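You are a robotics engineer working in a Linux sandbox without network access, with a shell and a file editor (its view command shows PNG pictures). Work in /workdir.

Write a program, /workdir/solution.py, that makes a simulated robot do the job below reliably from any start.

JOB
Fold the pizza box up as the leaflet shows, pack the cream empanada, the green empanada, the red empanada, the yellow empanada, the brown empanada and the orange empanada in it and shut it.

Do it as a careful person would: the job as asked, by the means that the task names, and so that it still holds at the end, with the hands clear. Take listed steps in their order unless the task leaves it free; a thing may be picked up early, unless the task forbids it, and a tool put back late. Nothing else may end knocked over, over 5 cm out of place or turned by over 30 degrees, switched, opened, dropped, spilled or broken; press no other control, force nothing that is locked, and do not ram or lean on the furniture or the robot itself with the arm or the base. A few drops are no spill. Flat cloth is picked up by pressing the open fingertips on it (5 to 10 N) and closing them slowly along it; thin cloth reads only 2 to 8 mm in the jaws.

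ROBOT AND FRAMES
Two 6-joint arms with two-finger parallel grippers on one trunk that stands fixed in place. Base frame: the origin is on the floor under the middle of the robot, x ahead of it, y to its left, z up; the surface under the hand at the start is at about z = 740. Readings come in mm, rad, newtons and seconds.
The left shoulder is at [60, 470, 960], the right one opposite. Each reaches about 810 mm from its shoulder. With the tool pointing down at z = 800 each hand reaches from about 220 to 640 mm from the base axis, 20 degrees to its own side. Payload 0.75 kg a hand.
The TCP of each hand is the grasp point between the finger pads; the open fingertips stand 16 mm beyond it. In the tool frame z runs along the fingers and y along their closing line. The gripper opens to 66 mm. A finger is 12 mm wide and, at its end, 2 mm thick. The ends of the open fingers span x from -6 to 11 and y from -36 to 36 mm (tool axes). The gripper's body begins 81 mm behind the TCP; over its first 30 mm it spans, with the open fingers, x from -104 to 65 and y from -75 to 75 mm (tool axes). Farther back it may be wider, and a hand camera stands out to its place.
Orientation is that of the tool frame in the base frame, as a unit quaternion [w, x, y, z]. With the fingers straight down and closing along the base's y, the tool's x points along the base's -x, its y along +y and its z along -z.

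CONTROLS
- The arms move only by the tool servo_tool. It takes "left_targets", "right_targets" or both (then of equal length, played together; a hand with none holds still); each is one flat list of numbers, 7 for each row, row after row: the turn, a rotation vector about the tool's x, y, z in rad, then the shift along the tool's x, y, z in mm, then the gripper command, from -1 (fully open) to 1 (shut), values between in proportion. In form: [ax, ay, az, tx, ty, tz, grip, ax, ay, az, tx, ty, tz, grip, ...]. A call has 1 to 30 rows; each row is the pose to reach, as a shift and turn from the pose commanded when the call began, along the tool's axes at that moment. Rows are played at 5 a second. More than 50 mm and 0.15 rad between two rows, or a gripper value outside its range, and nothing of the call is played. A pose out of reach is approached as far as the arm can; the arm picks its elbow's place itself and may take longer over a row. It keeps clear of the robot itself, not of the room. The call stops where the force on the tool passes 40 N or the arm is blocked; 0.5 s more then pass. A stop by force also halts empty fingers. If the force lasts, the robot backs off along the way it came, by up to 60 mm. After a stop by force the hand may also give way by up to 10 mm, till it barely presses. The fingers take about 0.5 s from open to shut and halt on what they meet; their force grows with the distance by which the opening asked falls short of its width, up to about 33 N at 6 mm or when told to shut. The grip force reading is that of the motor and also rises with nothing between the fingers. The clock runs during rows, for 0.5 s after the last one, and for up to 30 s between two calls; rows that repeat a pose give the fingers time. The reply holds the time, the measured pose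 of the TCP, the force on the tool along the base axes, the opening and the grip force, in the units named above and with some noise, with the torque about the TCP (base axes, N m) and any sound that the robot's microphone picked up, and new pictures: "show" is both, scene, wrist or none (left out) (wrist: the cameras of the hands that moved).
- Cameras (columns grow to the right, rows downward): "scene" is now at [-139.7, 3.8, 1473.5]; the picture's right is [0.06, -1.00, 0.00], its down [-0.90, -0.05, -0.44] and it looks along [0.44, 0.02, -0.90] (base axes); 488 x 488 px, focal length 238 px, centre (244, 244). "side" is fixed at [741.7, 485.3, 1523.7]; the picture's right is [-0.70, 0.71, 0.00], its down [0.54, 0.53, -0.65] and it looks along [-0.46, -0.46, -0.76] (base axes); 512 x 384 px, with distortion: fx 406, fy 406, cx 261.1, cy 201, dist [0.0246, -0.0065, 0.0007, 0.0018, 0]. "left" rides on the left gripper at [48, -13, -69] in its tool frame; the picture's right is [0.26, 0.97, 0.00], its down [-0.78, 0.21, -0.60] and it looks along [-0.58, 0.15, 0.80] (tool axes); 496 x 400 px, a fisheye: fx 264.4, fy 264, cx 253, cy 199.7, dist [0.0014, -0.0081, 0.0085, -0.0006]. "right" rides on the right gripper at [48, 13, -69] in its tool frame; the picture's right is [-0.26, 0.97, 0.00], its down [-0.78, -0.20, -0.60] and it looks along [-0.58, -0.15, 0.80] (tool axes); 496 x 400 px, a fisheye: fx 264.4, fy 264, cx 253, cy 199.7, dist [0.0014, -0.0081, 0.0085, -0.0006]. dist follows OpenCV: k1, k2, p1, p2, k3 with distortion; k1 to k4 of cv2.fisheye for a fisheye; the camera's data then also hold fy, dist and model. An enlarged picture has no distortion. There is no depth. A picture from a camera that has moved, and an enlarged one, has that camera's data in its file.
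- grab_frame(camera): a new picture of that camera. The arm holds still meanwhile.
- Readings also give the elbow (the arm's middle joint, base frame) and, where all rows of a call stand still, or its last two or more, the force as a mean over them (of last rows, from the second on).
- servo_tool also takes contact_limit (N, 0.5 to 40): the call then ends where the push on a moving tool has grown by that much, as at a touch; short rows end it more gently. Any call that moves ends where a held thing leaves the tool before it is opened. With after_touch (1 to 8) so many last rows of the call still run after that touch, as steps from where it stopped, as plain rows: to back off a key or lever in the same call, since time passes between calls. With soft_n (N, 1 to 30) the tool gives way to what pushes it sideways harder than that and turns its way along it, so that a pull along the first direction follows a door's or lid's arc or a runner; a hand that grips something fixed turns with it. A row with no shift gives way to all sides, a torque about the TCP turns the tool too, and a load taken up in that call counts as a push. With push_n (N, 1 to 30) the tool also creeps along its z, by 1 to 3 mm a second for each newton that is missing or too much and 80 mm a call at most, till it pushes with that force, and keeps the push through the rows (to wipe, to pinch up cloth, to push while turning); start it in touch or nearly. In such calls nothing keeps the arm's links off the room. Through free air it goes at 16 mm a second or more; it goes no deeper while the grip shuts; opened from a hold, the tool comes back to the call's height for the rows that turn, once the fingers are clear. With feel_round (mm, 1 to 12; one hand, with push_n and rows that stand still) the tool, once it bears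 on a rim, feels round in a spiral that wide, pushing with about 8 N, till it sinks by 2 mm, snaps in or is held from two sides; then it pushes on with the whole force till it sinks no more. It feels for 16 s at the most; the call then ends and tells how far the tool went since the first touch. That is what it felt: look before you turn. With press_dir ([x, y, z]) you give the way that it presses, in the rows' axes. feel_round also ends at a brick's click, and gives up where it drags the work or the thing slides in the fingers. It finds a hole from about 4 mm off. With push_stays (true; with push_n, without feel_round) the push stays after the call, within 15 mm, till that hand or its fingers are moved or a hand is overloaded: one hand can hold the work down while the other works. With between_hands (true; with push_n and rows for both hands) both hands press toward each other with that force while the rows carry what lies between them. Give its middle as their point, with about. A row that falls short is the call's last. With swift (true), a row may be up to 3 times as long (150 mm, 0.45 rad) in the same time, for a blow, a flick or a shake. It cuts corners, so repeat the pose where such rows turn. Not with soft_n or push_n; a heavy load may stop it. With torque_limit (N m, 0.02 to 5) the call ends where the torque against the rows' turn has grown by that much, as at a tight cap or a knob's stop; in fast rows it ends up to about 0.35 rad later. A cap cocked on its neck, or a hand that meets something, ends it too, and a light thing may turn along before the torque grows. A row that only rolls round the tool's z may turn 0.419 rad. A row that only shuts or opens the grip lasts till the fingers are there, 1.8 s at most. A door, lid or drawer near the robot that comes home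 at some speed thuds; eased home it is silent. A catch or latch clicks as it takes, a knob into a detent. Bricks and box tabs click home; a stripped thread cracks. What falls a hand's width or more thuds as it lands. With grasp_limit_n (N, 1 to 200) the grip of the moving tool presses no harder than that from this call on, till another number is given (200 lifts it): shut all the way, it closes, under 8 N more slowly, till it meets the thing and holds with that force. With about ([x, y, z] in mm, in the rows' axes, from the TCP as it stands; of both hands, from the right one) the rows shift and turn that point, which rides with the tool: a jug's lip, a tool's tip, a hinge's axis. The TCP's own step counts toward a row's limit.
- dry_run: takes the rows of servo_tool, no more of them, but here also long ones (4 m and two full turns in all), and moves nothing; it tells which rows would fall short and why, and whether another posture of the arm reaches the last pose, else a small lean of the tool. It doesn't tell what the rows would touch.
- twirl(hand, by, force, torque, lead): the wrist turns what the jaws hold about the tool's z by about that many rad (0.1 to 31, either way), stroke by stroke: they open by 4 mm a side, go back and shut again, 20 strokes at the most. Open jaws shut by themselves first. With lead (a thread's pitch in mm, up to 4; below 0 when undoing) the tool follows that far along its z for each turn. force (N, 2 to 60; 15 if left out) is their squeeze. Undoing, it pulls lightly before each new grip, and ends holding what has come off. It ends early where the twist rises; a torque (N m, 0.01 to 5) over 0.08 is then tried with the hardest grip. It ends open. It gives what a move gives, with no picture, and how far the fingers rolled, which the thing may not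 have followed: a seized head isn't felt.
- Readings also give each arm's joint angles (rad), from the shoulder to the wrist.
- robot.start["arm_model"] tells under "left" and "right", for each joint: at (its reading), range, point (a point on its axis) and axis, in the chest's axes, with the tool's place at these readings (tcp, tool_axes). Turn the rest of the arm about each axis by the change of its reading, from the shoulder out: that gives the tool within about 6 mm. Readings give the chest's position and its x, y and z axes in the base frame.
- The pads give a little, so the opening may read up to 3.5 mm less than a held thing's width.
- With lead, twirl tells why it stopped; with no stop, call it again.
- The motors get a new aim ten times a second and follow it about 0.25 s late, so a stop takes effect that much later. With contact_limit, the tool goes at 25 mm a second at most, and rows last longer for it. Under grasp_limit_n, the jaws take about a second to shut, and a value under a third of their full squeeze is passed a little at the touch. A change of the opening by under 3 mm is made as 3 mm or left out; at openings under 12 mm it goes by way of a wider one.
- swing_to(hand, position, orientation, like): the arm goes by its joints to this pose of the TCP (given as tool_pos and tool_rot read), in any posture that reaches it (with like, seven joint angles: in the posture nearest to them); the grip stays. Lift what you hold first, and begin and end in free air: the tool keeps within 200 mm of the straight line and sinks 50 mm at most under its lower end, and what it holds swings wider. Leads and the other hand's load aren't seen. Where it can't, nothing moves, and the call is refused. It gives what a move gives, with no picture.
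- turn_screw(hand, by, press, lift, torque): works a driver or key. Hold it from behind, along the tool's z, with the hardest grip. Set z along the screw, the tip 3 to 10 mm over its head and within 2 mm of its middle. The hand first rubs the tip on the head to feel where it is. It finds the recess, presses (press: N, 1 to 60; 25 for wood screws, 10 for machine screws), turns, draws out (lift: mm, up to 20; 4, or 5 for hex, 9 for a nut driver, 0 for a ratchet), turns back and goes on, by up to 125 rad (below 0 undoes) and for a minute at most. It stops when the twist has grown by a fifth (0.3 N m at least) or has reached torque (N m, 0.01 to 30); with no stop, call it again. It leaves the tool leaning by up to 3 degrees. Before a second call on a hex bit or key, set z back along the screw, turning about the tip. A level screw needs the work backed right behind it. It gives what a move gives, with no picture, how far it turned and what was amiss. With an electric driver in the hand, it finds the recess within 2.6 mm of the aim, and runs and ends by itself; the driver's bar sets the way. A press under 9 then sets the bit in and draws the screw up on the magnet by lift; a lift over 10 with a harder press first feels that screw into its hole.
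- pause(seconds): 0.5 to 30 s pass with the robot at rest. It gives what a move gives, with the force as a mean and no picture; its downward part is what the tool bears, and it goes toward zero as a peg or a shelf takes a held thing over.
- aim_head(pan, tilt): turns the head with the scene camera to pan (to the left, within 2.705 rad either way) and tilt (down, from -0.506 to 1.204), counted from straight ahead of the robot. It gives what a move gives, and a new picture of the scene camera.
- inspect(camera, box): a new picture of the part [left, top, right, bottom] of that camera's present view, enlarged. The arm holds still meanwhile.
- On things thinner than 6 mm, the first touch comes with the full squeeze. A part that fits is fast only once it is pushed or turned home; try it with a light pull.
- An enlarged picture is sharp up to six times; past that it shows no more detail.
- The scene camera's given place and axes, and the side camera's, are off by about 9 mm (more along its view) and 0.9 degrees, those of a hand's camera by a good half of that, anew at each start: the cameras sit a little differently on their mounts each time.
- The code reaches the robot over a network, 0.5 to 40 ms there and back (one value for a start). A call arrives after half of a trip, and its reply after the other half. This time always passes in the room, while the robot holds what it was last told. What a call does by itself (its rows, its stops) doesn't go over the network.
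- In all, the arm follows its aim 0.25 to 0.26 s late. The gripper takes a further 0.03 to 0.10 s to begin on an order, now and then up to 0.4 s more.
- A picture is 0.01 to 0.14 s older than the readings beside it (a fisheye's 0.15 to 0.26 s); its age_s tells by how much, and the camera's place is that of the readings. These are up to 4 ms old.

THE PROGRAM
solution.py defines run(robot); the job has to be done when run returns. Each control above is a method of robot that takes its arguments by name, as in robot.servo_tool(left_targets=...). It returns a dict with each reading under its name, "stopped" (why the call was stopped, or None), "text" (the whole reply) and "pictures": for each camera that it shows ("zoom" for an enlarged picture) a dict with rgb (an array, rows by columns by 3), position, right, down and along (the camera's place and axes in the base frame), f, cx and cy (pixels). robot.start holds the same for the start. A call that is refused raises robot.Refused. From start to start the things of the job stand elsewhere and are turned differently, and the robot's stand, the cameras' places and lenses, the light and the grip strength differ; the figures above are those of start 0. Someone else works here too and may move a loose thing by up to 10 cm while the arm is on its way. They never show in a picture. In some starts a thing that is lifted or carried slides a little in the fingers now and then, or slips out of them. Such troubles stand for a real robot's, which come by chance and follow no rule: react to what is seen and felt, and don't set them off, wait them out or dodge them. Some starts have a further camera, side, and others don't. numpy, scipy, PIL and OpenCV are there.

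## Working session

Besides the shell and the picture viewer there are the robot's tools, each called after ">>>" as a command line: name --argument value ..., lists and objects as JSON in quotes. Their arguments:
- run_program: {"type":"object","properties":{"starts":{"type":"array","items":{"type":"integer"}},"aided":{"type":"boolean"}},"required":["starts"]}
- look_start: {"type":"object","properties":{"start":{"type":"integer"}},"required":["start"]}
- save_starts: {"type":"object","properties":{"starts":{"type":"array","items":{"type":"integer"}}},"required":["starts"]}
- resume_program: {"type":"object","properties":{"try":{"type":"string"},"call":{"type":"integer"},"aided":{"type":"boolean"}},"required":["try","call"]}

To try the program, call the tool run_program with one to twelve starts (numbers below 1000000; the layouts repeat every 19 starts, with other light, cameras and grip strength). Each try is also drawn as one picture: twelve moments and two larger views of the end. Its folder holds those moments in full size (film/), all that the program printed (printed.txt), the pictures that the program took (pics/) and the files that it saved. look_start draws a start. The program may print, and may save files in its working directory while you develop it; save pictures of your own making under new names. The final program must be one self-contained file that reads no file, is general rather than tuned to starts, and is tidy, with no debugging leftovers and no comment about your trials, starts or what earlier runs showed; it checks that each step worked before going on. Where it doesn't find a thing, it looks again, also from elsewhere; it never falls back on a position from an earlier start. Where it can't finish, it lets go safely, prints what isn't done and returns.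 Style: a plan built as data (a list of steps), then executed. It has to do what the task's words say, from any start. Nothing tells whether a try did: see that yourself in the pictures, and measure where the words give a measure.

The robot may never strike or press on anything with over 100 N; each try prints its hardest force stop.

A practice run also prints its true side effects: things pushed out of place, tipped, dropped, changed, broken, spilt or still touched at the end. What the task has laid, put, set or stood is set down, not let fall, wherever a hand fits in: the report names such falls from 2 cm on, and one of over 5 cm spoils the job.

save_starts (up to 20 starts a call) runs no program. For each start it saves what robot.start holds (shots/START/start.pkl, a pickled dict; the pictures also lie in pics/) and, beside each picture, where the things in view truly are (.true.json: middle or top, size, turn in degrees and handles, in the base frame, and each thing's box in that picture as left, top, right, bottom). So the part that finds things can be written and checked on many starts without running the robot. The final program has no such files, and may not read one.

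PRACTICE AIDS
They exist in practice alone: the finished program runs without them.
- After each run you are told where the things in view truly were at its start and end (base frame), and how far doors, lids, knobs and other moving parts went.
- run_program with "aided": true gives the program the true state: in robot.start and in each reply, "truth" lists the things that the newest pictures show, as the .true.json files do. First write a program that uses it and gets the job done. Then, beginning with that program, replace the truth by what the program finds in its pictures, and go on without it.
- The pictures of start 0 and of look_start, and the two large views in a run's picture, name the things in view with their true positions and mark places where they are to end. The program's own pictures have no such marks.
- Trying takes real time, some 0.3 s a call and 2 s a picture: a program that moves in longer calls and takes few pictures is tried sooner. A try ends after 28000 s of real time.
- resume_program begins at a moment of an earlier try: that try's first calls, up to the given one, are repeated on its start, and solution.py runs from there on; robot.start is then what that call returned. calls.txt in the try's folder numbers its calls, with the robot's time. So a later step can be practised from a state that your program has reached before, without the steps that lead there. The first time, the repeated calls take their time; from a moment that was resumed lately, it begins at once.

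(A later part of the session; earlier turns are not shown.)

```bash
cd /workdir; cat src/c_box.py src/g_plan.py
```

```text
# ---------------------------------------------------------------- the box as it is known

FRONT, MIDDLE, BACK = vec(0, 106.6, 0), vec(0, -90, 0), vec(0, -106.6, -CARD / 2)
SIDES = 'far side', 'near side'


class Head:
    """The scene camera, kept on the work."""

    def __init__(self, rig):
        self.rig, self.Q, self.shift = rig, np.eye(3), np.zeros(3)
        rig.call('aim_head', pan=-.3, tilt=.9)
        self.whole()

    def whole(self):
        self.picture = self.rig.call('grab_frame', camera='scene')['pictures']['scene']
        return View(self.picture, self.shift, self.Q)

    def zoom(self, place, radius):
        view = View(self.picture, self.shift, self.Q)
        half = radius * self.picture['f'] / ((place - view.p) @ view.R[:, 2])
        at = np.clip(view.pixels(place), half, len(view.rgb) - half)
        reply = self.rig.call('inspect', camera='scene', box=[int(v) for v in (*at - half, *at + half)])
        return View(reply['pictures']['zoom'], self.shift, self.Q)

    def correct(self, sketch, site):
        """Puts the camera's place right, given where the blank that it saw truly lies."""
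        Q = site.axes @ sketch.B.T
        self.Q, self.shift = Q @ self.Q, Q @ (self.shift - sketch.c) + site.origin


class Box:
    """Where the blank lies and how its creases stand. doubts holds the range of each crease that has to be measured anew."""

    def __init__(self, rig):
        self.rig, self.head, self.table = rig, Head(rig), None
        self.site, self.angles, self.doubts = Site(vec(400, -280, TABLE + CARD)), dict.fromkeys(PANELS, 0), {}
        self.empanadas, self.vacant = {}, []

    def site_for(self, arm):
        return Site(self.site.origin + arm.error[:3], self.site.axes, expr(arm.error[3:]))

    def fit(self, view, c, B, pivot, spread, count, **guess):
        """Fits the model to a picture, leaving out the panels whose angle is neither known nor guessed."""
        angles = {**self.angles, **guess}
        unknown = [name for name, (low, high) in self.doubts.items() if high - low > 24 and name not in guess]
        loose = {name: 2.5 for name, angle in angles.items() if angle > 5 and name not in unknown}
        return fit_blank(view, c, B, angles, pivot, spread, loose, unknown, count)

    def track(self, at=MIDDLE, radius=340, spread=(14, 14, .5, .2, .2, 3.5)):
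        """Follows the box with the scene camera; returns the sketch that fits, if one does."""
        place = self.site.world(at)
        known = self.head.zoom(place, radius), self.site.origin, self.site.axes
        sketch = self.fit(*known, place, spread, 2400)
        if sketch.match() < .48 and self.doubts:
            sketch = self.fit(*known, place, spread, 2400, **self.best_angles(Sketch(*known, self.angles)))
        if sketch.match() < .48:
            return None
        self.site = Site(vec(*sketch.c[:2], TABLE + CARD), rz(bearing(sketch.B[:, 0])))
        return sketch

    def search(self):
        """Takes the hands out of the way and looks for the box all over the table."""
        for arm in self.rig.arms:
            arm.park()
        place = self.site.world(MIDDLE)
        sketch = self.table and self.track()
        for radius, turned in ((520, 60), (420, 60), (640, 120)):
            if not sketch:
                view = self.head.zoom(place, radius)
                best = max((self.fit(view, place - rz(yaw) @ MIDDLE, rz(yaw), place, (90, 130, .1, .05, .05, 5), 6000)
                            for yaw in range(-turned, turned + 1, 12)), key=lambda fit: (fit.c[0] > PLATFORM_X, fit.merit()))
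                self.site = Site(best.c, best.B)
                sketch = self.track() if self.table else self.track(spread=(8, 8, 12, .7, .7, 2))
        if not sketch:
            raise Stuck('the box is not to be seen')
        self.measure(sketch, keep_doubts=True)
        return sketch

    def look(self, arm, spread=(5, 5, 3, 1.3, 1.3, 1), least=.42):
        """Learns from this hand's camera how far its reading is off; returns the sketch that fits, if one does."""
        view, tip, (error, doubt) = arm.view(), arm.now().tip(), arm.likely_error()
        tilt, spread = expr(error[3:]), np.hypot(spread, np.r_[doubt[:3], np.degrees(doubt[3:])])
        sketch = self.fit(view, tip + tilt @ (self.site.origin + error[:3] - tip), tilt @ self.site.axes, tip, spread, int(200 * spread.max()))
        if sketch.match() < least:
            return None
        arm.note_error(np.r_[tip - self.site.world((tip - sketch.c) @ sketch.B), logr(sketch.B @ self.site.axes.T)])
        return sketch

    def best_angles(self, *sketches):
        """The angles of the doubtful creases that fit these pictures best, found crease by crease with a few rivals kept."""
        rivals, names = [(0, {})], [name for name in PANELS if name in self.doubts]
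        for i, name in enumerate(names):
            tried, peaks = np.arange(self.doubts[name][0], self.doubts[name][1] + 1, 2), []
            for _, found in rivals:
                merits = vec(*(sum(Sketch(k.view, k.c, k.B, {**k.angles, **found, name: angle}, names[i + 1:]).merit() for k in sketches)
                               for angle in tried))
                for angle, merit in zip(tried, merits):
                    near = np.abs(tried - angle) < 7
                    if merit == merits[near].max():
                        peaks.append((merit, {**found, name: np.average(tried[near], weights=np.exp(merits[near] - merit))}))
            rivals = [peak for peak in sorted(peaks, key=first)[-3:] if peak[0] > max(map(first, peaks)) - 6]
        return rivals[-1][1]

    def measure(self, *sketches, keep_doubts=False):
        self.angles.update(self.best_angles(*sketches))
        self.doubts = self.doubts if keep_doubts else {}
        self.rig.overhead = TABLE + max(150, self.outline()[:, 2].max() + 75)

    def glance(self, at, radius):
        """Measures the doubtful creases with the scene camera alone, while the hands stay at their work."""
        sketch = self.track(at, radius)
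        if not sketch:
            raise Stuck('the box is not where it was')
        self.measure(sketch, keep_doubts=True)
        return self.angles

    def doubt(self, name, down, up):
        self.doubts[name] = (self.angles[name] - down, self.angles[name] + up)

    def outline(self):
        return folded_pieces(panel_frames(self.angles))[0][::4]

    def sight(self, arm, at, R, posture=None, high=170):
        """Finds the box from above a place on it, with the tool turned as it will work there; returns that hand's site."""
        for back, higher in ((50, 0), (60, 10), (100, 40)):
            place = vec(*at, high + higher) + R[:, 0] * (1, 1, 0) * back
            arm.travel(self.site_for(arm).pose(place, R, OPEN), posture)
            far = self.track(vec(0, np.clip(at[1], -240, 30), 0), 240)
            near = self.look(arm, (8, 8, 4, 1.5, 1.5, 1.5), .42 if far else .54)
            if near:
                self.measure(*filter(None, (far, near)))
                return self.site_for(arm)
            if not far:
                break
        raise Stuck('the box is not where it was')


def survey(box):
    """Finds the flat blank, sets the scene camera right by it and by the right hand's view of it, and maps the table."""
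    arm, sketch = box.rig.right, box.search()
    box.rig.left.find_mount()
    ray = sketch.c - sketch.view.p
    box.site.origin = sketch.c + ray * (TABLE + CARD - sketch.c[2]) / ray[2]
    box.head.correct(sketch, box.site)
    box.sight(arm, MIDDLE[:2], DOWN)
    shift = arm.error[:3] * (1, 1, 0)
    box.site.origin, box.head.shift = box.site.origin + shift, box.head.shift + shift
    arm.causes[6:9] -= shift
    arm.park()
    box.table = Table(box.head.whole(), box.site.origin)


# ---------------------------------------------------------------- sliding the box to where a step has room and reach

# Places on the blank: to which the right hand must get, where the left one works, into which the work shoves the card,
# and under which there must be table. stretch is what each mm of the left arm's stretching counts, and nearest is how
# close to its shoulder the right hand can work.
Need = collections.namedtuple('Need', 'right left clear firm stretch nearest', defaults=[(), (), (), .08, 240])


def placed(places, points):
    """Where these points of the blank lie for each of its places (x, y, turn)."""
    (x, y, yaw), (u, v) = places.T[..., None], np.array(points, float).T[:2]
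    return np.stack([x + u * cosd(yaw) - v * sind(yaw), y + u * sind(yaw) + v * cosd(yaw)], -1)


def strain(box, places, need, spare=0):
    """How badly each place suits the hands, in mm of room or reach that are lacking."""
    tips = placed(places, need.right)
    reach = norm(tips - box.rig.right.points[0][:2])
    lacks = [16 - box.table.room(tips, True), 226 - tips[..., 0], reach - 565, need.nearest - reach]
    lacks += [-box.table.room(placed(places, need.clear), True)] if need.clear else []
    lacks += [4 - box.table.room(placed(places, need.firm))] if need.firm else []
    total = sum(np.maximum(lack.max(1) + spare, 0) for lack in lacks)
    if need.left:
        tips = placed(places, need.left)
        reach = norm(placed(places, need.left + vec(0, 160)) - box.rig.left.points[0][:2]).max(1)
        total += (np.maximum(spare - box.table.room(tips, True).min(1), 0) + np.maximum(reach - 500, 0) * need.stretch
                  + np.maximum(reach - 545, 0) / 6 + np.maximum(np.abs(places[:, 2]) - 12 + spare / 2, 0))
    return total


def crowding(box, places, spare=0):
    """How far, in each place, the box would run into other things or hang over the table's edge."""
    lacks = [3 - box.table.room(placed(places, box.outline()), True), 50 - box.table.room(placed(places, [(0, 0), (0, -200)]))]
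    return sum(np.maximum(lack.max(1) + spare, 0) for lack in lacks)


def detour(box, to):
    """The place by way of which the box gets to another one with the least scraping."""
    here, yaw = box.site.origin[:2], bearing(box.site.axes[:, 0])

    def scraping(via):
        places = np.c_[np.r_[np.linspace(here, via, 10), np.linspace(via, to, 10)], [yaw] * 20]
        return norm(np.diff(places, axis=0)) @ (1 + (crowding(box, places[1:], 16) / 10) ** 2)
    return min((here + to) / 2 + grid(*[np.linspace(-.7, .7, 9)] * 2, 0)[..., :2].reshape(-1, 2) * norm(to - here), key=scraping)


def drag(box, to, press=14):
    """Presses on the card and slides it, unturned, till its origin is at this place."""
    arm = box.rig.right
    shoulder = arm.points[0][:2]

    def awkward(at):
        ends = box.site.world(at)[:2] + [(0, 0), to - box.site.origin[:2]]
        return np.abs(norm(ends - shoulder) - 390).max() + 3 * max(290 - ends[:, 0].min(), 0)
    start = min((vec(u, v, 0) for u in (0, -35, 35) for v in (-50, 0, 30)), key=awkward)
    site = box.sight(arm, start[:2], DOWN)
    middle, end = (start + box.site.local(vec(*at, TABLE + CARD)) for at in (detour(box, to), to))
    arm.go(site.pose(start + Z * 20, DOWN, 10), free=True)
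    down = Z * site.local(arm.touch(site.pose(start + Z * 8, DOWN, 10)).tip())[2]
    arm.go(*(site.pose(at + down, DOWN, 10, force=(unit(b - a + Z / 99) * .36 - Z) * press) for a, b in ((start, middle), (middle, end)) for at in (a, b)),
           site.pose(end + down, DOWN, 10), site.pose(end + Z * 20, DOWN, 10), step=12)
    arm.go(site.pose(end + Z * 150, DOWN, 10), free=True)
    box.site = box.site.sub(end - start)
    if not box.track():
        box.search()


class Handle:
    """The right hand pinches a standing side wall, to turn the whole box about an axis as far as the end angle."""

    def __init__(self, box, walls, pivot, axis, end):
        self.box, self.arm, self.site, self.pivot, self.axis, choices = box, box.rig.right, box.site, pivot, axis, []
        for self.wall, self.roll in itertools.product(walls, (90, -90)):
            poses = [self.pose(20, CARD, by) for by in np.linspace(0, end, 7)]
            ease, posture = self.arm.ease(poses)
            choices.append((ease - (not poses[0].clears_platform()), self.wall, self.roll, posture))
        _, self.wall, self.roll, posture = max(choices, key=first)
        _, (x, _), way, _ = PANELS[self.wall]
        self.site = box.sight(self.arm, (x - 20 * cosd(way), -30), rz(way + self.roll) @ DOWN, posture)

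    def pose(self, up, w, by=0):
        (_, (x, _), way, _), angle, Q = PANELS[self.wall], self.box.angles[self.wall], turn(self.axis, by)
        at = vec(x, -30, 0) + rz(way) @ ry(-angle) @ X * up
        return self.site.pose(self.pivot + Q @ (at - self.pivot), Q @ rz(way) @ ry(87 - angle) @ rz(self.roll) @ DOWN, w,
                              jaw=0 if w == CARD else w)

    def take(self):
        self.arm.go(self.pose(70, 36), self.pose(22, 30), free=True)
        self.arm.go(self.pose(22, CARD), rows=4)

    def swing(self, start, end):
        return self.arm.go(*(self.pose(22, CARD, by) for by in np.linspace(start, end, 7)), turn_step=3)

    def let_go(self, by):
        self.arm.go(*(self.pose(up, 30, by) for up in (22, 70)), rows=3, free=True)
        self.arm.go(Pose(self.box.site.world((0, 0, 170)), self.arm.goal.R, OPEN), free=True)


def swivel(box, wall, yaw):
    by = yaw - bearing(box.site.axes[:, 0])
    handle = Handle(box, [wall], 0 * Z, Z, by)
    handle.take()
    handle.swing(0, by)
    handle.let_go(by)
    box.site = box.site.sub((0, 0, 0), by)
    if not box.track():
        box.search()


def arrange(box, needs):
    """Brings the box to where the first of these needs is met, and as many as may be of those that follow."""
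    walls = [name for name in SIDES if box.angles[name] > 55]
    spots = grid(np.arange(260, 580, 8), np.arange(-540, -30, 8), 0).reshape(-1, 3)
    for _ in range(7):
        here = vec(*box.site.origin[:2], bearing(box.site.axes[:, 0]))
        places = np.concatenate([spots + Z * yaw for yaw in (here[2], *(range(-24, 25, 4) if walls else ()))])
        way = norm((places - here)[:, :2]) / 120 + (places[:, 2] != here[2]) + np.abs(places[:, 2]) / 20
        later = sum(np.minimum(strain(box, places, need, 4), 30) * .05 * .7 ** i for i, need in enumerate(needs[1:4]))
        lack = sum(weight * (strain(box, places, needs[0], spare) + crowding(box, places, spare)) for spare, weight in ((0, .7), (8, .2)))
        goal = places[(lack + way + later).argmin()]
        both = np.array([here, goal])
        now, then = strain(box, both, needs[0]) + crowding(box, both)
        if now < then + 3 or (norm(goal - here) < 9 and goal[2] == here[2]):
            return
        if abs(goal[2] - here[2]) > 3:
            def trouble(wall):
                need = Need([(PANELS[wall][1][0] * 1.45, -30)])
                return norm((spots - here)[:, :2]) / 4 + sum(strain(box, spots + Z * yaw, need) + crowding(box, spots + Z * yaw)
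                                                             for yaw in np.linspace(here[2], goal[2], 3))
            wall = min(walls, key=lambda name: trouble(name).min())
            goal[:2] = spots[trouble(wall).argmin(), :2]
            if norm((goal - here)[:2]) < 16:
                swivel(box, wall, goal[2])
                continue
        drag(box, goal[:2])
        if norm(box.site.origin[:2] - here[:2]) < 4:
            return


# ---------------------------------------------------------------- the plan

Step = collections.namedtuple('Step', 'name need act arguments', defaults=[()])

AT_FRONT = [(-45, 135), (-10, 115)]
AT_LID = [(-60, -370), (70, -370)]


def side_steps(side, end, beyond, nearest):
    """The long crease is too stiff to start from flat, so the side is first lifted by a raised ear."""
    ear, corner, edge = (vec(*FLAPS[f'{side} {part}'][2]) for part in (f'{end} ear', 'corner', 'side'))
    out = np.sign(edge) * (1, 0)
    need = Need([corner + beyond * out, edge + beyond * out], clear=[(-out[0] * u, v) for u, v in ((135, 160), (147, -200), (147, -340))],
                firm=[corner + 9 * out, edge + 9 * out, ear * (1, 1.07)], nearest=nearest)
    return [Step(f'lift the {side} {end} ear', need, fold, (f'{side} {end} ear', 12)),
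            Step(f'start the {side} side', need, fold, (f'{side} corner', 9)),
            Step(f'raise the {side} side', need, fold, (f'{side} side', 82, 165))]


def wing_steps(side, e, wrist):
    flat = Need([(e * 180, v) for v in (-315, -275)], clear=[(-e * 128, v) for v in (100, -100, -350)], firm=[(e * 100, -295)],
                nearest=350 + 110 * e)
    return [Step(f'bend the {side} wing up', Need([(e * 160, -310), wrist]), bend, (f'{side} wing', 28, 112)),
            Step(f'fold the {side} wing in', flat, fold, (f'{side} wing', 87, 180))]


PLAN = [
    Step('find the blank', None, survey),
    Step('draw the blank clear of the sheet', None, free_blank),
    Step('make room beside the sheet', None, nudge_sheet),
    *side_steps('far', 'back', 9, 440),
    *side_steps('near', 'front', 19, 240),
    Step('turn the near front ear in', Need([(-148, 65)]), turn_in, (Ear, 'near front ear', 62)),
    Step('turn the near back ear in', Need([(-148, -65)]), turn_in, (Ear, 'near back ear', 56)),
    Step('turn the far back ear in', Need([(148, -65)]), turn_in, (Ear, 'far back ear', 56)),
    Step('turn the far front ear in', Need([(148, 65)]), turn_in, (Ear, 'far front ear', 62)),
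    Step('crease the inner wall', Need([(-20, 218), (20, 218), (140, -30)], [(-20, 205), (20, 205), (0, 170)]), tip_forward),
    Step('fold the inner wall up', Need([(-20, 218), (20, 218)]), fold, ('inner', 52, 135)),
    Step('raise the front wall', Need([(70, 10), (-70, 10)], [(-20, 195), (20, 195), (0, 150)]), raise_front),
    Step('roll the front wall over', Need([(130, 70), (-70, 0)], AT_FRONT, firm=[(-72, 105), (-72, 0)]), roll_over),
    Step('tuck the far back ear in', Need([(135, -86), (-50, -86)]), turn_in, (Tuck, 'far back ear', 84)),
    Step('tuck the near back ear in', Need([(-110, -86), (70, -86)]), turn_in, (Tuck, 'near back ear', 84)),
    Step('bend the back wall up', Need([(-60, -140), (70, -140)], AT_FRONT + [(-10, 10)]), tip_tray),
    *wing_steps('far', 1, (215, -465)),
    *wing_steps('near', -1, (-190, -400)),
    Step('fold the flap in', Need([*AT_LID, (0, -490)]), bend, ('flap', 46, 118)),
    Step('raise the back wall', Need([*AT_LID, (0, -490), (0, 0)]), raise_back),
    Step('slide the box to the sheet', Need([(-90, -60), (-90, 60), (70, -60), *AT_LID], AT_FRONT + [(0, -44)], stretch=.25), Box.search),
    *(Step(f'pack the {colour} empanada', None, pack, (colour,)) for colour in COLOURS),
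    Step('count the empanadas', None, count),
    Step('shut the lid', None, shut),
]
TRIES = 4


def run(robot):
    rig = Rig(robot)
    box = Box(rig)
    for number, step in enumerate(PLAN):
        for attempt in range(TRIES):
            try:
                begin(box, step, attempt)  # DEV
                if attempt and box.table:
                    box.search()
                if step.need:
                    arrange(box, [later.need for later in PLAN[number:] if later.need])
                step.act(box, *step.arguments)
                break
            except (Stuck, robot.Refused) as trouble:
                reason = trouble
                log('TROUBLE', trouble)  # DEV
                for arm in rig.arms[::-1]:
                    arm.withdraw()
        else:
            print(f'Stopped, because {reason}. Not done: ' + '; '.join(step.name for step in PLAN[number:]) + '.')
            break
    for arm in rig.arms:
        with contextlib.suppress(Stuck, robot.Refused):
            arm.park()
    finish(box)  # DEV
```

```bash
cd /workdir; cat src/d_fold.py; cat dev/hooks.py; cat dev/x0.py dev/x1.py dev/mk.sh dev/l.sh dev/k.sh dev/j.sh
```

```text
# ---------------------------------------------------------------- raising a flap that lies on the table

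# name: the crease, the panel whose edge the finger works on, and a point of that edge
FLAPS = {
    'far back ear': ('far back ear', 'far back ear', (128, -158)),
    'far corner': ('far side', 'far back ear', (148, -138)),
    'far side': ('far side', 'far side', (149, -20)),
    'near front ear': ('near front ear', 'near front ear', (-128, 163)),
    'near corner': ('near side', 'near front ear', (-148, 140)),
    'near side': ('near side', 'near side', (-149, 45)),
    'inner': ('inner', 'inner', (0, 207.3)),
    'far wing': ('far wing', 'far wing', (137, -295)),
    'near wing': ('near wing', 'near wing', (-137, -295)),
}


class Flap:
    """Folds with one hand: one fingertip holds the card down inside the crease, the other works on the flap's edge."""

    def __init__(self, box, name):
        self.box, self.arm, self.name = box, box.rig.right, name
        self.crease, self.panel, self.edge = FLAPS[name]
        self.way, self.raised = PANELS[self.crease][2], 200 * sind(box.angles['back']) * ('wing' in name)
        self.locate()
        self.home, choices = None, []
        for self.inner, self.cant in itertools.product((1, -1), (9, -9, 20, -20)):
            poses = [self.pose(0, lean, 46) for lean in range(-8, 49, 7)]
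            ease, posture = self.arm.ease(poses)
            choices.append((min(ease, .45) + .01 * ease - .003 * abs(self.cant) - .2 * (not poses[0].clears_platform()),
                            self.inner, self.cant, posture))
        ease, self.inner, self.cant, self.posture = max(choices, key=first)
        if ease < -.3:
            raise Stuck(f'the {name} is out of reach')

    def locate(self):
        """Finds the place on the crease that lies across from the edge's point; returns the angle at which that point stands."""
        (R, t), way = panel_frames({**self.box.angles, 'back': 0, 'lid': 0})[self.panel], rz(self.way)
        edge = R @ vec(*self.edge, -CARD / 2) + t
        out, _, rise = (edge - vec(*PANELS[self.crease][1], -CARD / 2)) @ way
        self.place, self.width = (edge - out * way[:, 0])[:2], np.hypot(out, rise)
        self.site = self.at_crease()
        return bearing((out, rise))

    def at_crease(self):
        return self.box.site_for(self.arm).sub((*self.place, 0), self.way)

    def attitude(self, lean):
        """The tool is canted and skewed a little so that the lowest corner of the outer finger leads."""
        return ry(-lean) @ rz(-9 * np.sign(self.cant)) @ rx(self.cant) @ rz(90 * self.inner) @ DOWN

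    def pose(self, inside, lean, w, press=0, pull=0, moment=0, jaw=None, z=0):
        return self.site.pose((-inside, 0, z + 5 * abs(sind(self.cant))), self.attitude(lean), w, self.inner,
                              (-pull, 0, -press), (0, -moment, 0), jaw)

    def sight(self):
        """Returns the angle at which the flap's edge stands."""
        self.box.sight(self.arm, self.place, rz(self.way) @ self.attitude(0), self.posture, 170 + self.raised / 2)
        angle = self.locate()
        self.home = self.box.site.origin if self.home is None else self.home
        return angle

    def hover(self, inside, z):
        self.arm.go(self.pose(inside, 0, OPEN, z=z + self.raised), free=True)
        if not self.box.look(self.arm, (3, 3, 2, .7, .7, .5), .32):
            raise Stuck('the box is not where it was')
        self.site = self.at_crease()

    def settle(self, pose=None):
        self.arm.settle(self.site, self.inner, pose)

    def land(self, inside, lean):
        self.arm.go(self.pose(inside, lean, OPEN, z=7), free=True)
        self.arm.stick = .5
        self.press_down(inside, lean, OPEN)

    def press_down(self, inside, lean, w):
        for z in range(0, -18, -3):
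            self.arm.go(self.pose(inside, lean, w, 13, z=z), step=5)
            if self.arm.force()[2] > 8:
                break
        self.settle(self.pose(inside, lean, w, 13))

    def lean(self):
        across = (self.arm.now().R[:, 1] * -self.inner) @ self.site.tilt @ self.site.axes
        return bearing(across[::2]) - bearing((self.attitude(0)[:, 1] * -self.inner)[::2])

    def share(self):
        """The part of the hand's push that the inner fingertip bears."""
        force, moment = self.arm.force() @ self.site.axes, self.arm.read('moment') @ self.site.axes
        return .5 + (1000 * moment[1] + TIP[2] * force[0]) / max(force[2], 10) / self.arm.now().w

    def catch(self, inside):
        """Slides the outer fingertip over the table till it pushes the blank, then sets the inner one down; returns the lean."""
        arm = self.arm

        def sliding(out, lean=-8, z=0, press=0, pull=0):
            return self.pose(inside - out, lean, OPEN, press, pull, -press * OPEN / 1000, z=z - CARD - OPEN * sind(lean))
        arm.go(sliding(9, z=7), free=True)
        arm.stick = .5
        for z in range(0, -18, -3):
            arm.go(sliding(9, z=z, press=8), step=5)
            if arm.force()[2] > 6:
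                break
        self.site.origin[2] += arm.now().p[2] - sliding(9).p[2]
        arm.go(sliding(9, press=7, pull=5), sliding(-6, press=7, pull=5), step=4)
        self.settle(sliding(-6, press=7))
        self.log = 'c'  # DEV
        arm.go(sliding(-6, -6.5, press=16), rows=2)
        for lean in np.arange(-5, 3, .7):
            arm.go(self.pose(inside + 6, lean, OPEN, 30, moment=-.8), rows=2)
            if self.share() > .45:
                break
        self.log += ' %.1f:%.2f' % (lean, self.share())  # DEV
        self.settle(self.pose(inside, lean, OPEN, 30, moment=-.8))
        return lean

    def stroke(self, angle):
        """Pinches the flap's edge and rolls the hand inward, so that the edge is carried up on the pad.

        A stiff crease needs more push on the edge than one fingertip's friction gives, so the blank is dragged along as well."""
        arm, n = self.arm, self.width
        rise, inside = n * sind(angle), OPEN - n * cosd(angle)
        push, grip, dragged = (20, 10, 4) if self.name.endswith(' ear') else (26, 14, 13) if angle > 8 else (29, 15, 17)

        def span(roll):
            return inside * cosd(roll) + np.sqrt(max(n * n - (rise + inside * sind(roll)) ** 2, 1)) - 2 * sind(roll)

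        def rolled(roll, squeeze=14):
            w = span(roll) + slack
            return self.pose(inside + min(roll, dragged), level + roll, w, press, min(2 * roll, .7 * dragged),
                             min(dragged / 20 - .4, roll / 5 - .8), w - squeeze)
        self.hover(inside - 9, 25 + rise)
        level = self.catch(inside)
        press, done, slack = 30, 0, -1
        arm.go(rolled(0, 5), rows=4, grasp_limit_n=min(grip, 11))
        self.log += ' w%.0f g%.0f F%.0f,%.0f' % (arm.now().w, arm.grip(), *(arm.force() @ self.site.axes)[::2])  # DEV
        for roll in (4, 10, 19, 30, 44)[:4 if 'corner' in self.name else 5]:
            force = (arm.force() - arm.rub() + arm.rub(rolled(done), rolled(roll))) @ self.site.axes
            press += np.clip(push - 2 * (roll > 25) - force[2], -8, 7 if done < 5 else 3)
            slack = arm.now().w - span(done)
            stopped = arm.go(*map(rolled, np.linspace(done + .3, roll, 3)), jaw_step=70, slips=0, grasp_limit_n=min(grip, 9 + roll if roll < 25 else 11))
            self.log += ' |%.0f w%.0f g%.0f F%.0f,%.0f' % (roll, arm.now().w - span(roll), arm.grip(), *(arm.force() @ self.site.axes)[::2])  # DEV
            if stopped or arm.grip() < 3:
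                break
            done = roll
        self.let_go(inside)

    def flatten(self, angle, end):
        """Closes the jaws over a flap that stands high enough to slide up the pad."""
        n = self.width
        inside = 60 - n * cosd(angle) - angle / 15
        flat = end > 170 and inside > n + 4.5
        inside = min(n + 7 * flat, inside)
        self.hover(inside, 16 + n * sind(angle))
        self.land(inside, 0)
        self.log = ''  # DEV
        self.press_over(inside, angle, min(end, 155 if flat else 120 + 52 * inside / n), flat)
        self.let_go(inside)

    def press_over(self, inside, angle, end, flat=False):
        """Closes the jaws and leans in, so that the outer pad lays the flap over; flat presses it right down."""
        arm, n, way = self.arm, self.width, []
        for fold in np.linspace(angle, end, 20):
            lean = max(np.clip((fold - 65) * .8, 0, 40), min(.6 * (fold - angle), 1.3 * (46 - angle), 20))
            on_edge = n * sind(fold - lean) > inside * sind(lean) and fold - lean < 90
            w = inside * cosd(lean) + n * cosd(fold - lean) if on_edge else 0
            w = min(max(w, inside * sind(fold) / sind(fold - lean) * (fold - lean > 45)), OPEN)
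            way.append((inside, lean, w - 3 * (fold < 80), 22, 8))
        for first_row in range(0, 20, 4):
            if arm.go(*(self.pose(*to) for to in way[first_row:first_row + 4]), grasp_limit_n=200):
                return
            self.log += ' %.0f,%.0f' % (*(arm.force() @ self.site.axes)[::2],)  # DEV
            self.settle()
        self.log = 'flatten to %.0f d%.0f w%.0f/%.0f g%.0f F' % (end, inside, arm.now().w, arm.goal.w, arm.grip()) + self.log  # DEV
        for lean in (25, 15, 5) if flat else ():
            arm.go(self.pose(inside, lean, 21, 24, 3))
        self.box.rig.call('pause', seconds=5)

    def let_go(self, inside):
        """Opens the jaws, slides the blank back to where it lay at first and lifts the hand."""
        arm, lean, w = self.arm, self.lean(), self.arm.now().w
        self.settle(self.pose(inside, lean, w, 7))
        arm.go(arm.goal, rows=2)
        arm.stick, lean = 1, max(lean, 25) if w < 30 else lean
        way = [self.pose(inside, lean, min(OPEN, w + 15), 10), self.pose(inside, 10, OPEN, 12)]
        self.site.origin = vec(*(self.at_crease().origin + self.home - self.box.site.origin)[:2], self.site.origin[2]) + 3 * self.site.axes[:, 0]
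        arm.go(*way, self.pose(inside, 6, OPEN, 12, -4), self.pose(inside, 0, OPEN, z=3),
               self.pose(inside, 0, OPEN, z=self.width + 15 + self.raised), step=18, jaw_step=7, turn_step=7, free=True, grasp_limit_n=200)


def fold(box, name, wanted, end=0):
    """Bends a flap over as far as the end angle, again and again till it stays at the wanted one."""
    flap = Flap(box, name)
    angle = flap.sight()
    for least in (27, 27, 22, 27, 22, 22):
        if box.angles[flap.crease] > wanted:
            return
        low = angle < least or not end
        for crease in {flap.crease, flap.panel}:
            box.doubts[crease] = (max(box.angles[crease] - 20, 0), min(box.angles[crease] + (44 if low else 76), 115))
        if 'side' in name and not low:
            box.doubts.update({name.replace('side', ear): (-50, 40) for ear in ('front ear', 'back ear')})
        if low:
            flap.stroke(angle, box.effort)
        else:
            flap.flatten(angle, end)
        before, angle = angle, flap.sight()
        log(name, flap.log, '=> %.0f' % angle, brief())  # DEV
        if before > wanted - 8 and end:
            end += 8
    if box.angles[flap.crease] <= wanted:
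        raise Stuck(f'the {name} does not stay up')


# ---------------------------------------------------------------- turning an ear in

class Ear:
    """One fingertip holds the floor down beside the side wall; the other sweeps the ear round its upright crease.

    The sweep and the way back are given as the direction from the one fingertip to the other, and the opening."""

    ANCHOR, CANTS = vec(83, 69, 0), (-13, 14)
    SWEEP = ((28, 66), (50, 66), (70, 66), (85, 60), (100, 50), (110, 39), (119, 28), (124, 18), (126, 9))
    BACK = ((115, 35), (92, 66))

    def __init__(self, box, name):
        self.box, self.arm, self.name, self.side = box, box.rig.right, name, PANELS[name][0]
        self.mirror = vec(1 if 'far' in name else -1, 1 if 'front' in name else -1, 1)
        self.anchor, self.site, choices = self.ANCHOR * self.mirror, box.site_for(self.arm), []
        for self.inner in (1, -1):
            ease, posture = self.arm.ease([self.pose(*to) for to in self.SWEEP])
            facing = self.attitude(30)[:, 0] @ (self.mirror * Y)
            choices.append((min(ease, .3) + .1 * facing, self.inner, posture))
        _, self.inner, self.posture = max(choices, key=first)

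    def attitude(self, way, slant=1):
        """At first the sweeping finger's tip leads, lest the side wall be tipped in; at last the holding finger keeps off that wall."""
        cant = -np.interp(way, (85, 120), self.CANTS) * self.mirror.prod()
        return rz(bearing(rz(way)[:, 0] * self.mirror)) @ ry(-6 * slant) @ rx(cant * slant) @ rz(90 * self.inner) @ DOWN

    def pose(self, way, w, press=0, z=0):
        R = self.attitude(way)
        return self.site.pose(self.anchor + Z * (z + 6 * abs(R[2, 0])), R, w, self.inner, (0, 0, -press))

    def sight(self):
        self.site = self.box.sight(self.arm, self.anchor[:2], self.attitude(60, 0), self.posture)
        return self.box.angles[self.name]

    def path(self, angle):
        return self.SWEEP[0 if angle < 15 else 1 if angle < 35 else 2:]

    def sweep(self, angle):
        arm, way = self.arm, self.path(angle)
        arm.go(self.pose(*way[0], z=70), free=True)
        if not self.box.look(arm):
            raise Stuck('the box is not where it was')
        self.site = self.box.site_for(arm)
        self.box.doubts[self.name] = (max(angle - 20, 0), 116)
        self.box.doubt(self.side, 8, 8)
        arm.go(self.pose(*way[0], z=7), free=True)
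        for z in range(0, -15, -3):
            arm.go(self.pose(*way[0], 12, z), step=5)
            if arm.force()[2] > 8:
                break
        self.log = 'land'  # DEV
        for part in filter(None, (way[:-7], way[-7:-6], way[-6:-4], way[-4:-2], way[-2:])):
            arm.settle(self.site, self.inner)
            arm.go(*(self.pose(*to, 23) for to in part), jaw_step=4.5, turn_step=4.5)
            self.log += ' %.0f%+.0f' % (arm.force()[2], -arm.rub()[2])  # DEV
        arm.settle(self.site, self.inner)
        arm.go(*(self.pose(*to, 15) for to in self.BACK), *(self.pose(*self.BACK[-1], z=z) for z in (4, 80)), jaw_step=8, free=True)


class Tuck(Ear):
    """Folds a turned-in ear flat against its wall; the holding fingertip stands beyond the ear's end."""

    ANCHOR, CANTS = vec(39, 86, 0), (0, 0)
    SWEEP = [(bearing(v), norm(v)) for v in (vec(62.4 - (39.5 + a / 27) * sind(a), 17.1 + (39.5 + a / 27) * cosd(a))
                                             for a in range(40, 161, 15))]
    BACK = SWEEP[7:3:-1]

    def path(self, angle):
        return self.SWEEP


def turn_in(box, method, name, wanted):
    ear = method(box, name)
    angle = ear.sight()
    for _ in range(3):
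        if angle > wanted:
            return
        ear.sweep(angle)
        angle = ear.sight()
        log(name, ear.log, '=> %.0f' % angle)  # DEV
    if angle <= wanted:
        raise Stuck(f'the {name} does not stay in')

# ---- development hooks
import pickle, os, time, sys, traceback
np.set_printoptions(precision=1, suppress=True, linewidth=220)
TRUE = {'far side': 'left side', 'near side': 'right side', 'far wing': 'left lid wing', 'near wing': 'right lid wing', 'flap': 'lid flap', 'front': 'front wall', 'top': 'wall top', 'inner': 'inner wall', 'back': 'back wall', 'lid': 'lid',
        'far front ear': 'left front ear', 'near front ear': 'right front ear', 'far back ear': 'left back ear', 'near back ear': 'right back ear'}
LOG, T0, TRACE, FALLBACK, LIMIT, RIG, BOX, TROUBLES = open('log.txt', 'w'), time.time(), (), False, 5000, None, None, []
_print = print
def log(*a):
    if a[0] == 'TROUBLE': TROUBLES.append('%s:%s' % (STEP, str(a[1])[:40]))
    _print(RIG and RIG.n, *a, file=LOG, flush=True)
def print(*a): log(*a); _print(str(a[0])[:90])
class Enough(BaseException): pass
def short(k): return ''.join(w[0] for w in k.split()) if ' ' in k else k
_init, _call = Rig.__init__, Rig.call
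def _note(s, r):
    s.n += 1
    if s.n:
        for l in r['text'].split('\n'):
            if not l.startswith(('time:', 'left_', 'right_', 'chest', 'head pan', 'right joints allow', 'left joints allow', 'stops so far', 'a new picture')) and 'right_tool_pos' in r and l.strip(): log('   !', l[:150])
    for t in r.get('truth') or []: s.truth[t['name']] = dict(t, n=s.n)
    if r.get('truth'): s.things = r['truth']
    for k, p in (r.get('pictures') or {}).items(): p['file'] = '%03d_%s' % (s.n, k); s.n and _print(p['file'], file=open('pics.txt', 'a'))
    return r
def _rig_init(s, robot):
    global RIG
    if 'arm_model' not in robot.start: robot.start['arm_model'] = pickle.load(open('/workdir/shots/0/start.pkl', 'rb'))['arm_model']
    RIG = s; s.n = -1; s.truth = {}; s.things = []; _note(s, robot.start); _init(s, robot)
Rig.__init__ = _rig_init
def _timed_call(s, tool, **k):
    if time.time() - T0 > LIMIT: raise Enough('time')
    try: return _note(s, _call(s, tool, **k))
    except s.robot.Refused as e: s.n += 1; log('   ! refused', tool, str(e)[:200]); raise
Rig.call = _timed_call
def truesite():
    b = RIG.truth['pizza box']; return Site(vec(*b['centre'][:2], 743), rz(b['yaw'] - 180))
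def trueangle(name, age=3):
    t = RIG.truth.get('pizza box ' + TRUE[name])
    if t and t['n'] >= RIG.n - age: return t['now']
    t = RIG.truth.get('pizza box lid')
    if name == 'back' and t and t['n'] >= RIG.n - age:
        c = truesite().local(vec(*t['centre'])) - FRONT
        return min(np.arange(-4, 100, 1.), key=lambda b: norm(on_panel({'back': b, 'lid': t['now']}, 'lid', -256.5, -1.5) - c[1:]))
def brief(keys=TRUE, age=3):
    b = RIG.truth.get('pizza box')
    if b is None: return ''
    out = '[%d %d %d t%d%s]' % (*b['centre'][:2], b['yaw'] % 360 - 180, b['tilt'], '' if b['n'] >= RIG.n - age else "'")
    for k in keys:
        a, t = trueangle(k, age), RIG.truth.get('pizza box ' + TRUE[k])
        if a is not None and abs(a) > 2: out += ' %s=%.0f' % (short(k), a)
        elif a is None and t and abs(t['now']) > 2: out += " %s=%.0f'" % (short(k), t['now'])
    return out
def nearest(p):
    es = [t for t in RIG.things if t['name'] == 'empanada']
    if not es: return ''
    t = min(es, key=lambda t: norm(vec(*t['centre']) - p)); return 'true-%s yaw %.0f tilt %.0f' % (vec(*t['centre']) - p, t['yaw'] % 360, t['tilt'])
def _rec(k): return (k.view.camera['file'], k.view.p, k.view.R, k.c, k.B, k.angles)
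_fit, _measure, _track, _look, _go, _arrange = Box.fit, Box.measure, Box.track, Box.look, Arm.go, arrange
RECS = open('recs.pkl', 'wb')
def fit(s, view, c, B, pivot, spread, count, **g):
    k = s.lastfit = _fit(s, view, c, B, pivot, spread, count, **g)
    pickle.dump(('fit', RIG.n, _rec(k), (c, B, pivot, spread, count), dict(s.angles), dict(s.doubts), RIG.truth.get('pizza box'), {n: trueangle(n) for n in TRUE if n != 'back'}), RECS); return k
def measure(s, *ks, **o):
    d = dict(s.doubts); _measure(s, *ks, **o); T = {n: trueangle(n, 0 if 'shut' in STEP else 3) for n in d}
    if d:
        pickle.dump(('measure', RIG.n, [_rec(k) for k in ks], d, T, dict(s.angles)), RECS); RECS.flush()
        log('   measure', *['%s %.0f/%s' % (short(n), s.angles[n], '?' if T[n] is None else '%.0f%s' % (T[n], ' BAD' * int(abs(T[n] - s.angles[n]) > 7 and n not in ('top', 'inner')))) for n in d])
    for n in d:
        if FALLBACK and T[n] is not None and abs(T[n] - s.angles[n]) > 7 and n not in ('top', 'inner'): s.angles[n] = T[n]
def track(s, *a, **k):
    r = _track(s, *a, **k); e = ''
    if RIG.truth.get('pizza box', {}).get('n') == RIG.n: e = '%s %.1f' % ((s.site.origin - truesite().origin)[:2], bearing((truesite().axes.T @ s.site.axes)[:, 0]))
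    log('   track %.2f' % s.lastfit.match(), 'WEAK' * (not r), np.round(s.site.origin[:2]), '%.0f' % bearing(s.site.axes[:, 0]), 'err', e); return r
def look(s, arm, *a, **k):
    r = _look(s, arm, *a, **k); log('   look', arm.name, '%.2f' % s.lastfit.match(), 'WEAK' * (not r), arm.error[:3], np.degrees(arm.error[3:])); return r
def go(s, *a, **k):
    r = _go(s, *a, **k); f = sys._getframe(1); name = f.f_code.co_name
    if any(t in STEP for t in TRACE) and ARRANGED and name not in ('travel', 'touch'):
        RIG.call('inspect', camera='scene', box=TRACEBOX); site = BOX.site_for(s).sub(FRONT)
        keys = [k for k in TRUE if k in STEP or k == STEP.split()[2] + ' side'] if 'ear in' in STEP else ('front', 'top', 'inner', 'far front ear', 'near front ear', 'far side', 'near side') if 'front wall' in STEP or 'inner' in STEP else ('top', 'back', 'lid', 'flap', 'far wing', 'near wing')
        log('      >', name, s.name[0], np.round(site.local(s.now().tip(getattr(f.f_locals.get('self'), 'inner', 1 if s.name == 'left' or 'front wall' not in STEP else -1)))), 'w%.0f g%.0f F%s' % (s.now().w, s.grip(), np.round(s.force())) + ' q%.1f' % s.joints()[4] * int(s.joints()[4] < .3), brief(keys, 0), 'STOP' * bool(r))
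    return r
def arrange(box, needs):
    global ARRANGED
    ARRANGED = False; _arrange(box, needs); ARRANGED = True; _box(box)
    here = vec(*box.site.origin[:2], bearing(box.site.axes[:, 0]))[None]; _dump(box); log('arranged', here[0], 'strain %.1f crowd %.1f' % (strain(box, here, needs[0])[0], crowding(box, here)[0]))
def _box(box):
    global TRACEBOX
    u = View(box.head.picture, box.head.shift, box.head.Q).pixels(box.site.world((0, 70, 30) if 'front wall' in STEP else (0, -60, 60))); h = 42 if 'front wall' in STEP else 70; TRACEBOX = [int(v) for v in (*u - h, *u + h)]
Box.fit, Box.measure, Box.track, Box.look, Arm.go = fit, measure, track, look, go
def _plain(v):
    if isinstance(v, (Pose, Site, Table)): return ('#', type(v).__name__, {k: _plain(x) for k, x in vars(v).items()})
    if isinstance(v, (list, tuple)): return type(v)(_plain(x) for x in v)
    if isinstance(v, dict): return {k: _plain(x) for k, x in v.items()}
    return v
def _back(v):
    if isinstance(v, tuple) and len(v) == 3 and isinstance(v[0], str) and v[0] == '#':
        o = object.__new__(globals()[v[1]]); vars(o).update(_back(v[2])); return o
    if isinstance(v, (list, tuple)): return type(v)(_back(x) for x in v)
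    if isinstance(v, dict): return {k: _back(x) for k, x in v.items()}
    return v
STEP, ARRANGED, RESUME, TRACEBOX = '', True, None, None
def begin(box, step, attempt):
    global STEP, BOX, ARRANGED
    STEP, BOX, ARRANGED = step.name, box, True; _box(box); _dump(box)
    log('STEP', step.name, attempt or '', 'sim %.0f real %.0f' % (RIG.last['time'], time.time() - T0), brief(age=9999))
def _dump(box):
    pickle.dump([_plain({k: v for k, v in vars(o).items() if k not in ('rig', 'head', 'lastfit', 'robot', 'arms', 'left', 'right', 'last')}) for o in (RIG, RIG.left, RIG.right, box, box.head)], open(f'state_{RIG.n}.pkl', 'wb'))
_box_init = Box.__init__
def _box_start(s, rig):
    if not RESUME: return _box_init(s, rig)
    s.rig, s.head = rig, object.__new__(Head); s.head.rig = rig
    for o, p in zip((rig, rig.left, rig.right, s, s.head), pickle.load(open('/workdir/runs/%s/state_%d.pkl' % RESUME, 'rb'))): vars(o).update(_back(p))
Box.__init__ = _box_start
def finish(box):
    box.head.zoom(box.site.world((0, -30, 30)), 200); log('END sim %.0f real %.0f' % (RIG.last['time'], time.time() - T0), brief())
def only(*keys): PLAN[:] = [s for k in keys for s in PLAN if k in s.name]
def between(a, b=None):
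    names = [s.name for s in PLAN]; i = lambda k: next(j for j, n in enumerate(names) if k in n); PLAN[:] = PLAN[i(a):b and i(b) + 1]
def setup(robot): pass
def once():
    act = PLAN[-1].act
    def just_once(box, *a):
        try: act(box, *a)
        except Stuck as e: log('TROUBLE', e); finish(box); raise Enough('once')
    PLAN[-1] = PLAN[-1]._replace(act=just_once); PLAN.append(Step('the end now', None, lambda box: None))
_run = run
def run(robot):
    setup(robot)
    try: _run(robot)
    except Enough as e: log('ENOUGH', e); _print('enough at', STEP)
    except Exception: log(traceback.format_exc()); _print('CRASH', traceback.format_exc()[-70:].strip())
    _print(len(TROUBLES), 'troubles')
LIMIT=7000; TRACE=('shut',)
RESUME=('140_start73',504); TRACE=('crease the inner',)
def setup(robot): between('crease the inner','raise the front'); once()
#!/bin/sh
cd /workdir; cat src/[a-y]_*.py dev/hooks.py "$@" > solution.py; python3 -m py_compile solution.py
#!/bin/sh
# l.sh RUN from to [width]
awk -v a=$2 -v b=$3 '$1>=a && $1<=b' /workdir/runs/$1*/log.txt | sed 's/  */ /g; s/\. / /g; s/\.\]/]/g; s/\[ /[/g; s/(the readings are.*//; s/stopped in row/row/; s/the force on the tool passed its//' | cut -c1-${4:-190}
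#!/bin/sh
# k.sh RUN from to : compact trace
sh /workdir/dev/l.sh $1 $2 $3 170 | grep -v -E "track|look [a-z]* 0\...? \[|> press r|> bear r" | sed 's/ t0//; s/front=/f/; s/top=/t/; s/inner=/i/; s/ ffe=/ e/; s/ nfe=/,/; s/ fs=/ s/; s/ ns=/,/; s/ > / /'
#!/bin/sh
sh /workdir/dev/k.sh $1 $2 $3 | grep -v -E " find | grasp | set | near " | sed -E "s/ s[89].'?,[89].'?//; s/ f89'? t8.'? i9.'?//; s/ e90'?,90'?//; s/ t8[5-9]'?//; s/ fbe.*//; s/ fw=/ w/; s/ nw=/,/; s/back=/b/; s/lid=/l/; s/flap=/f/"
```

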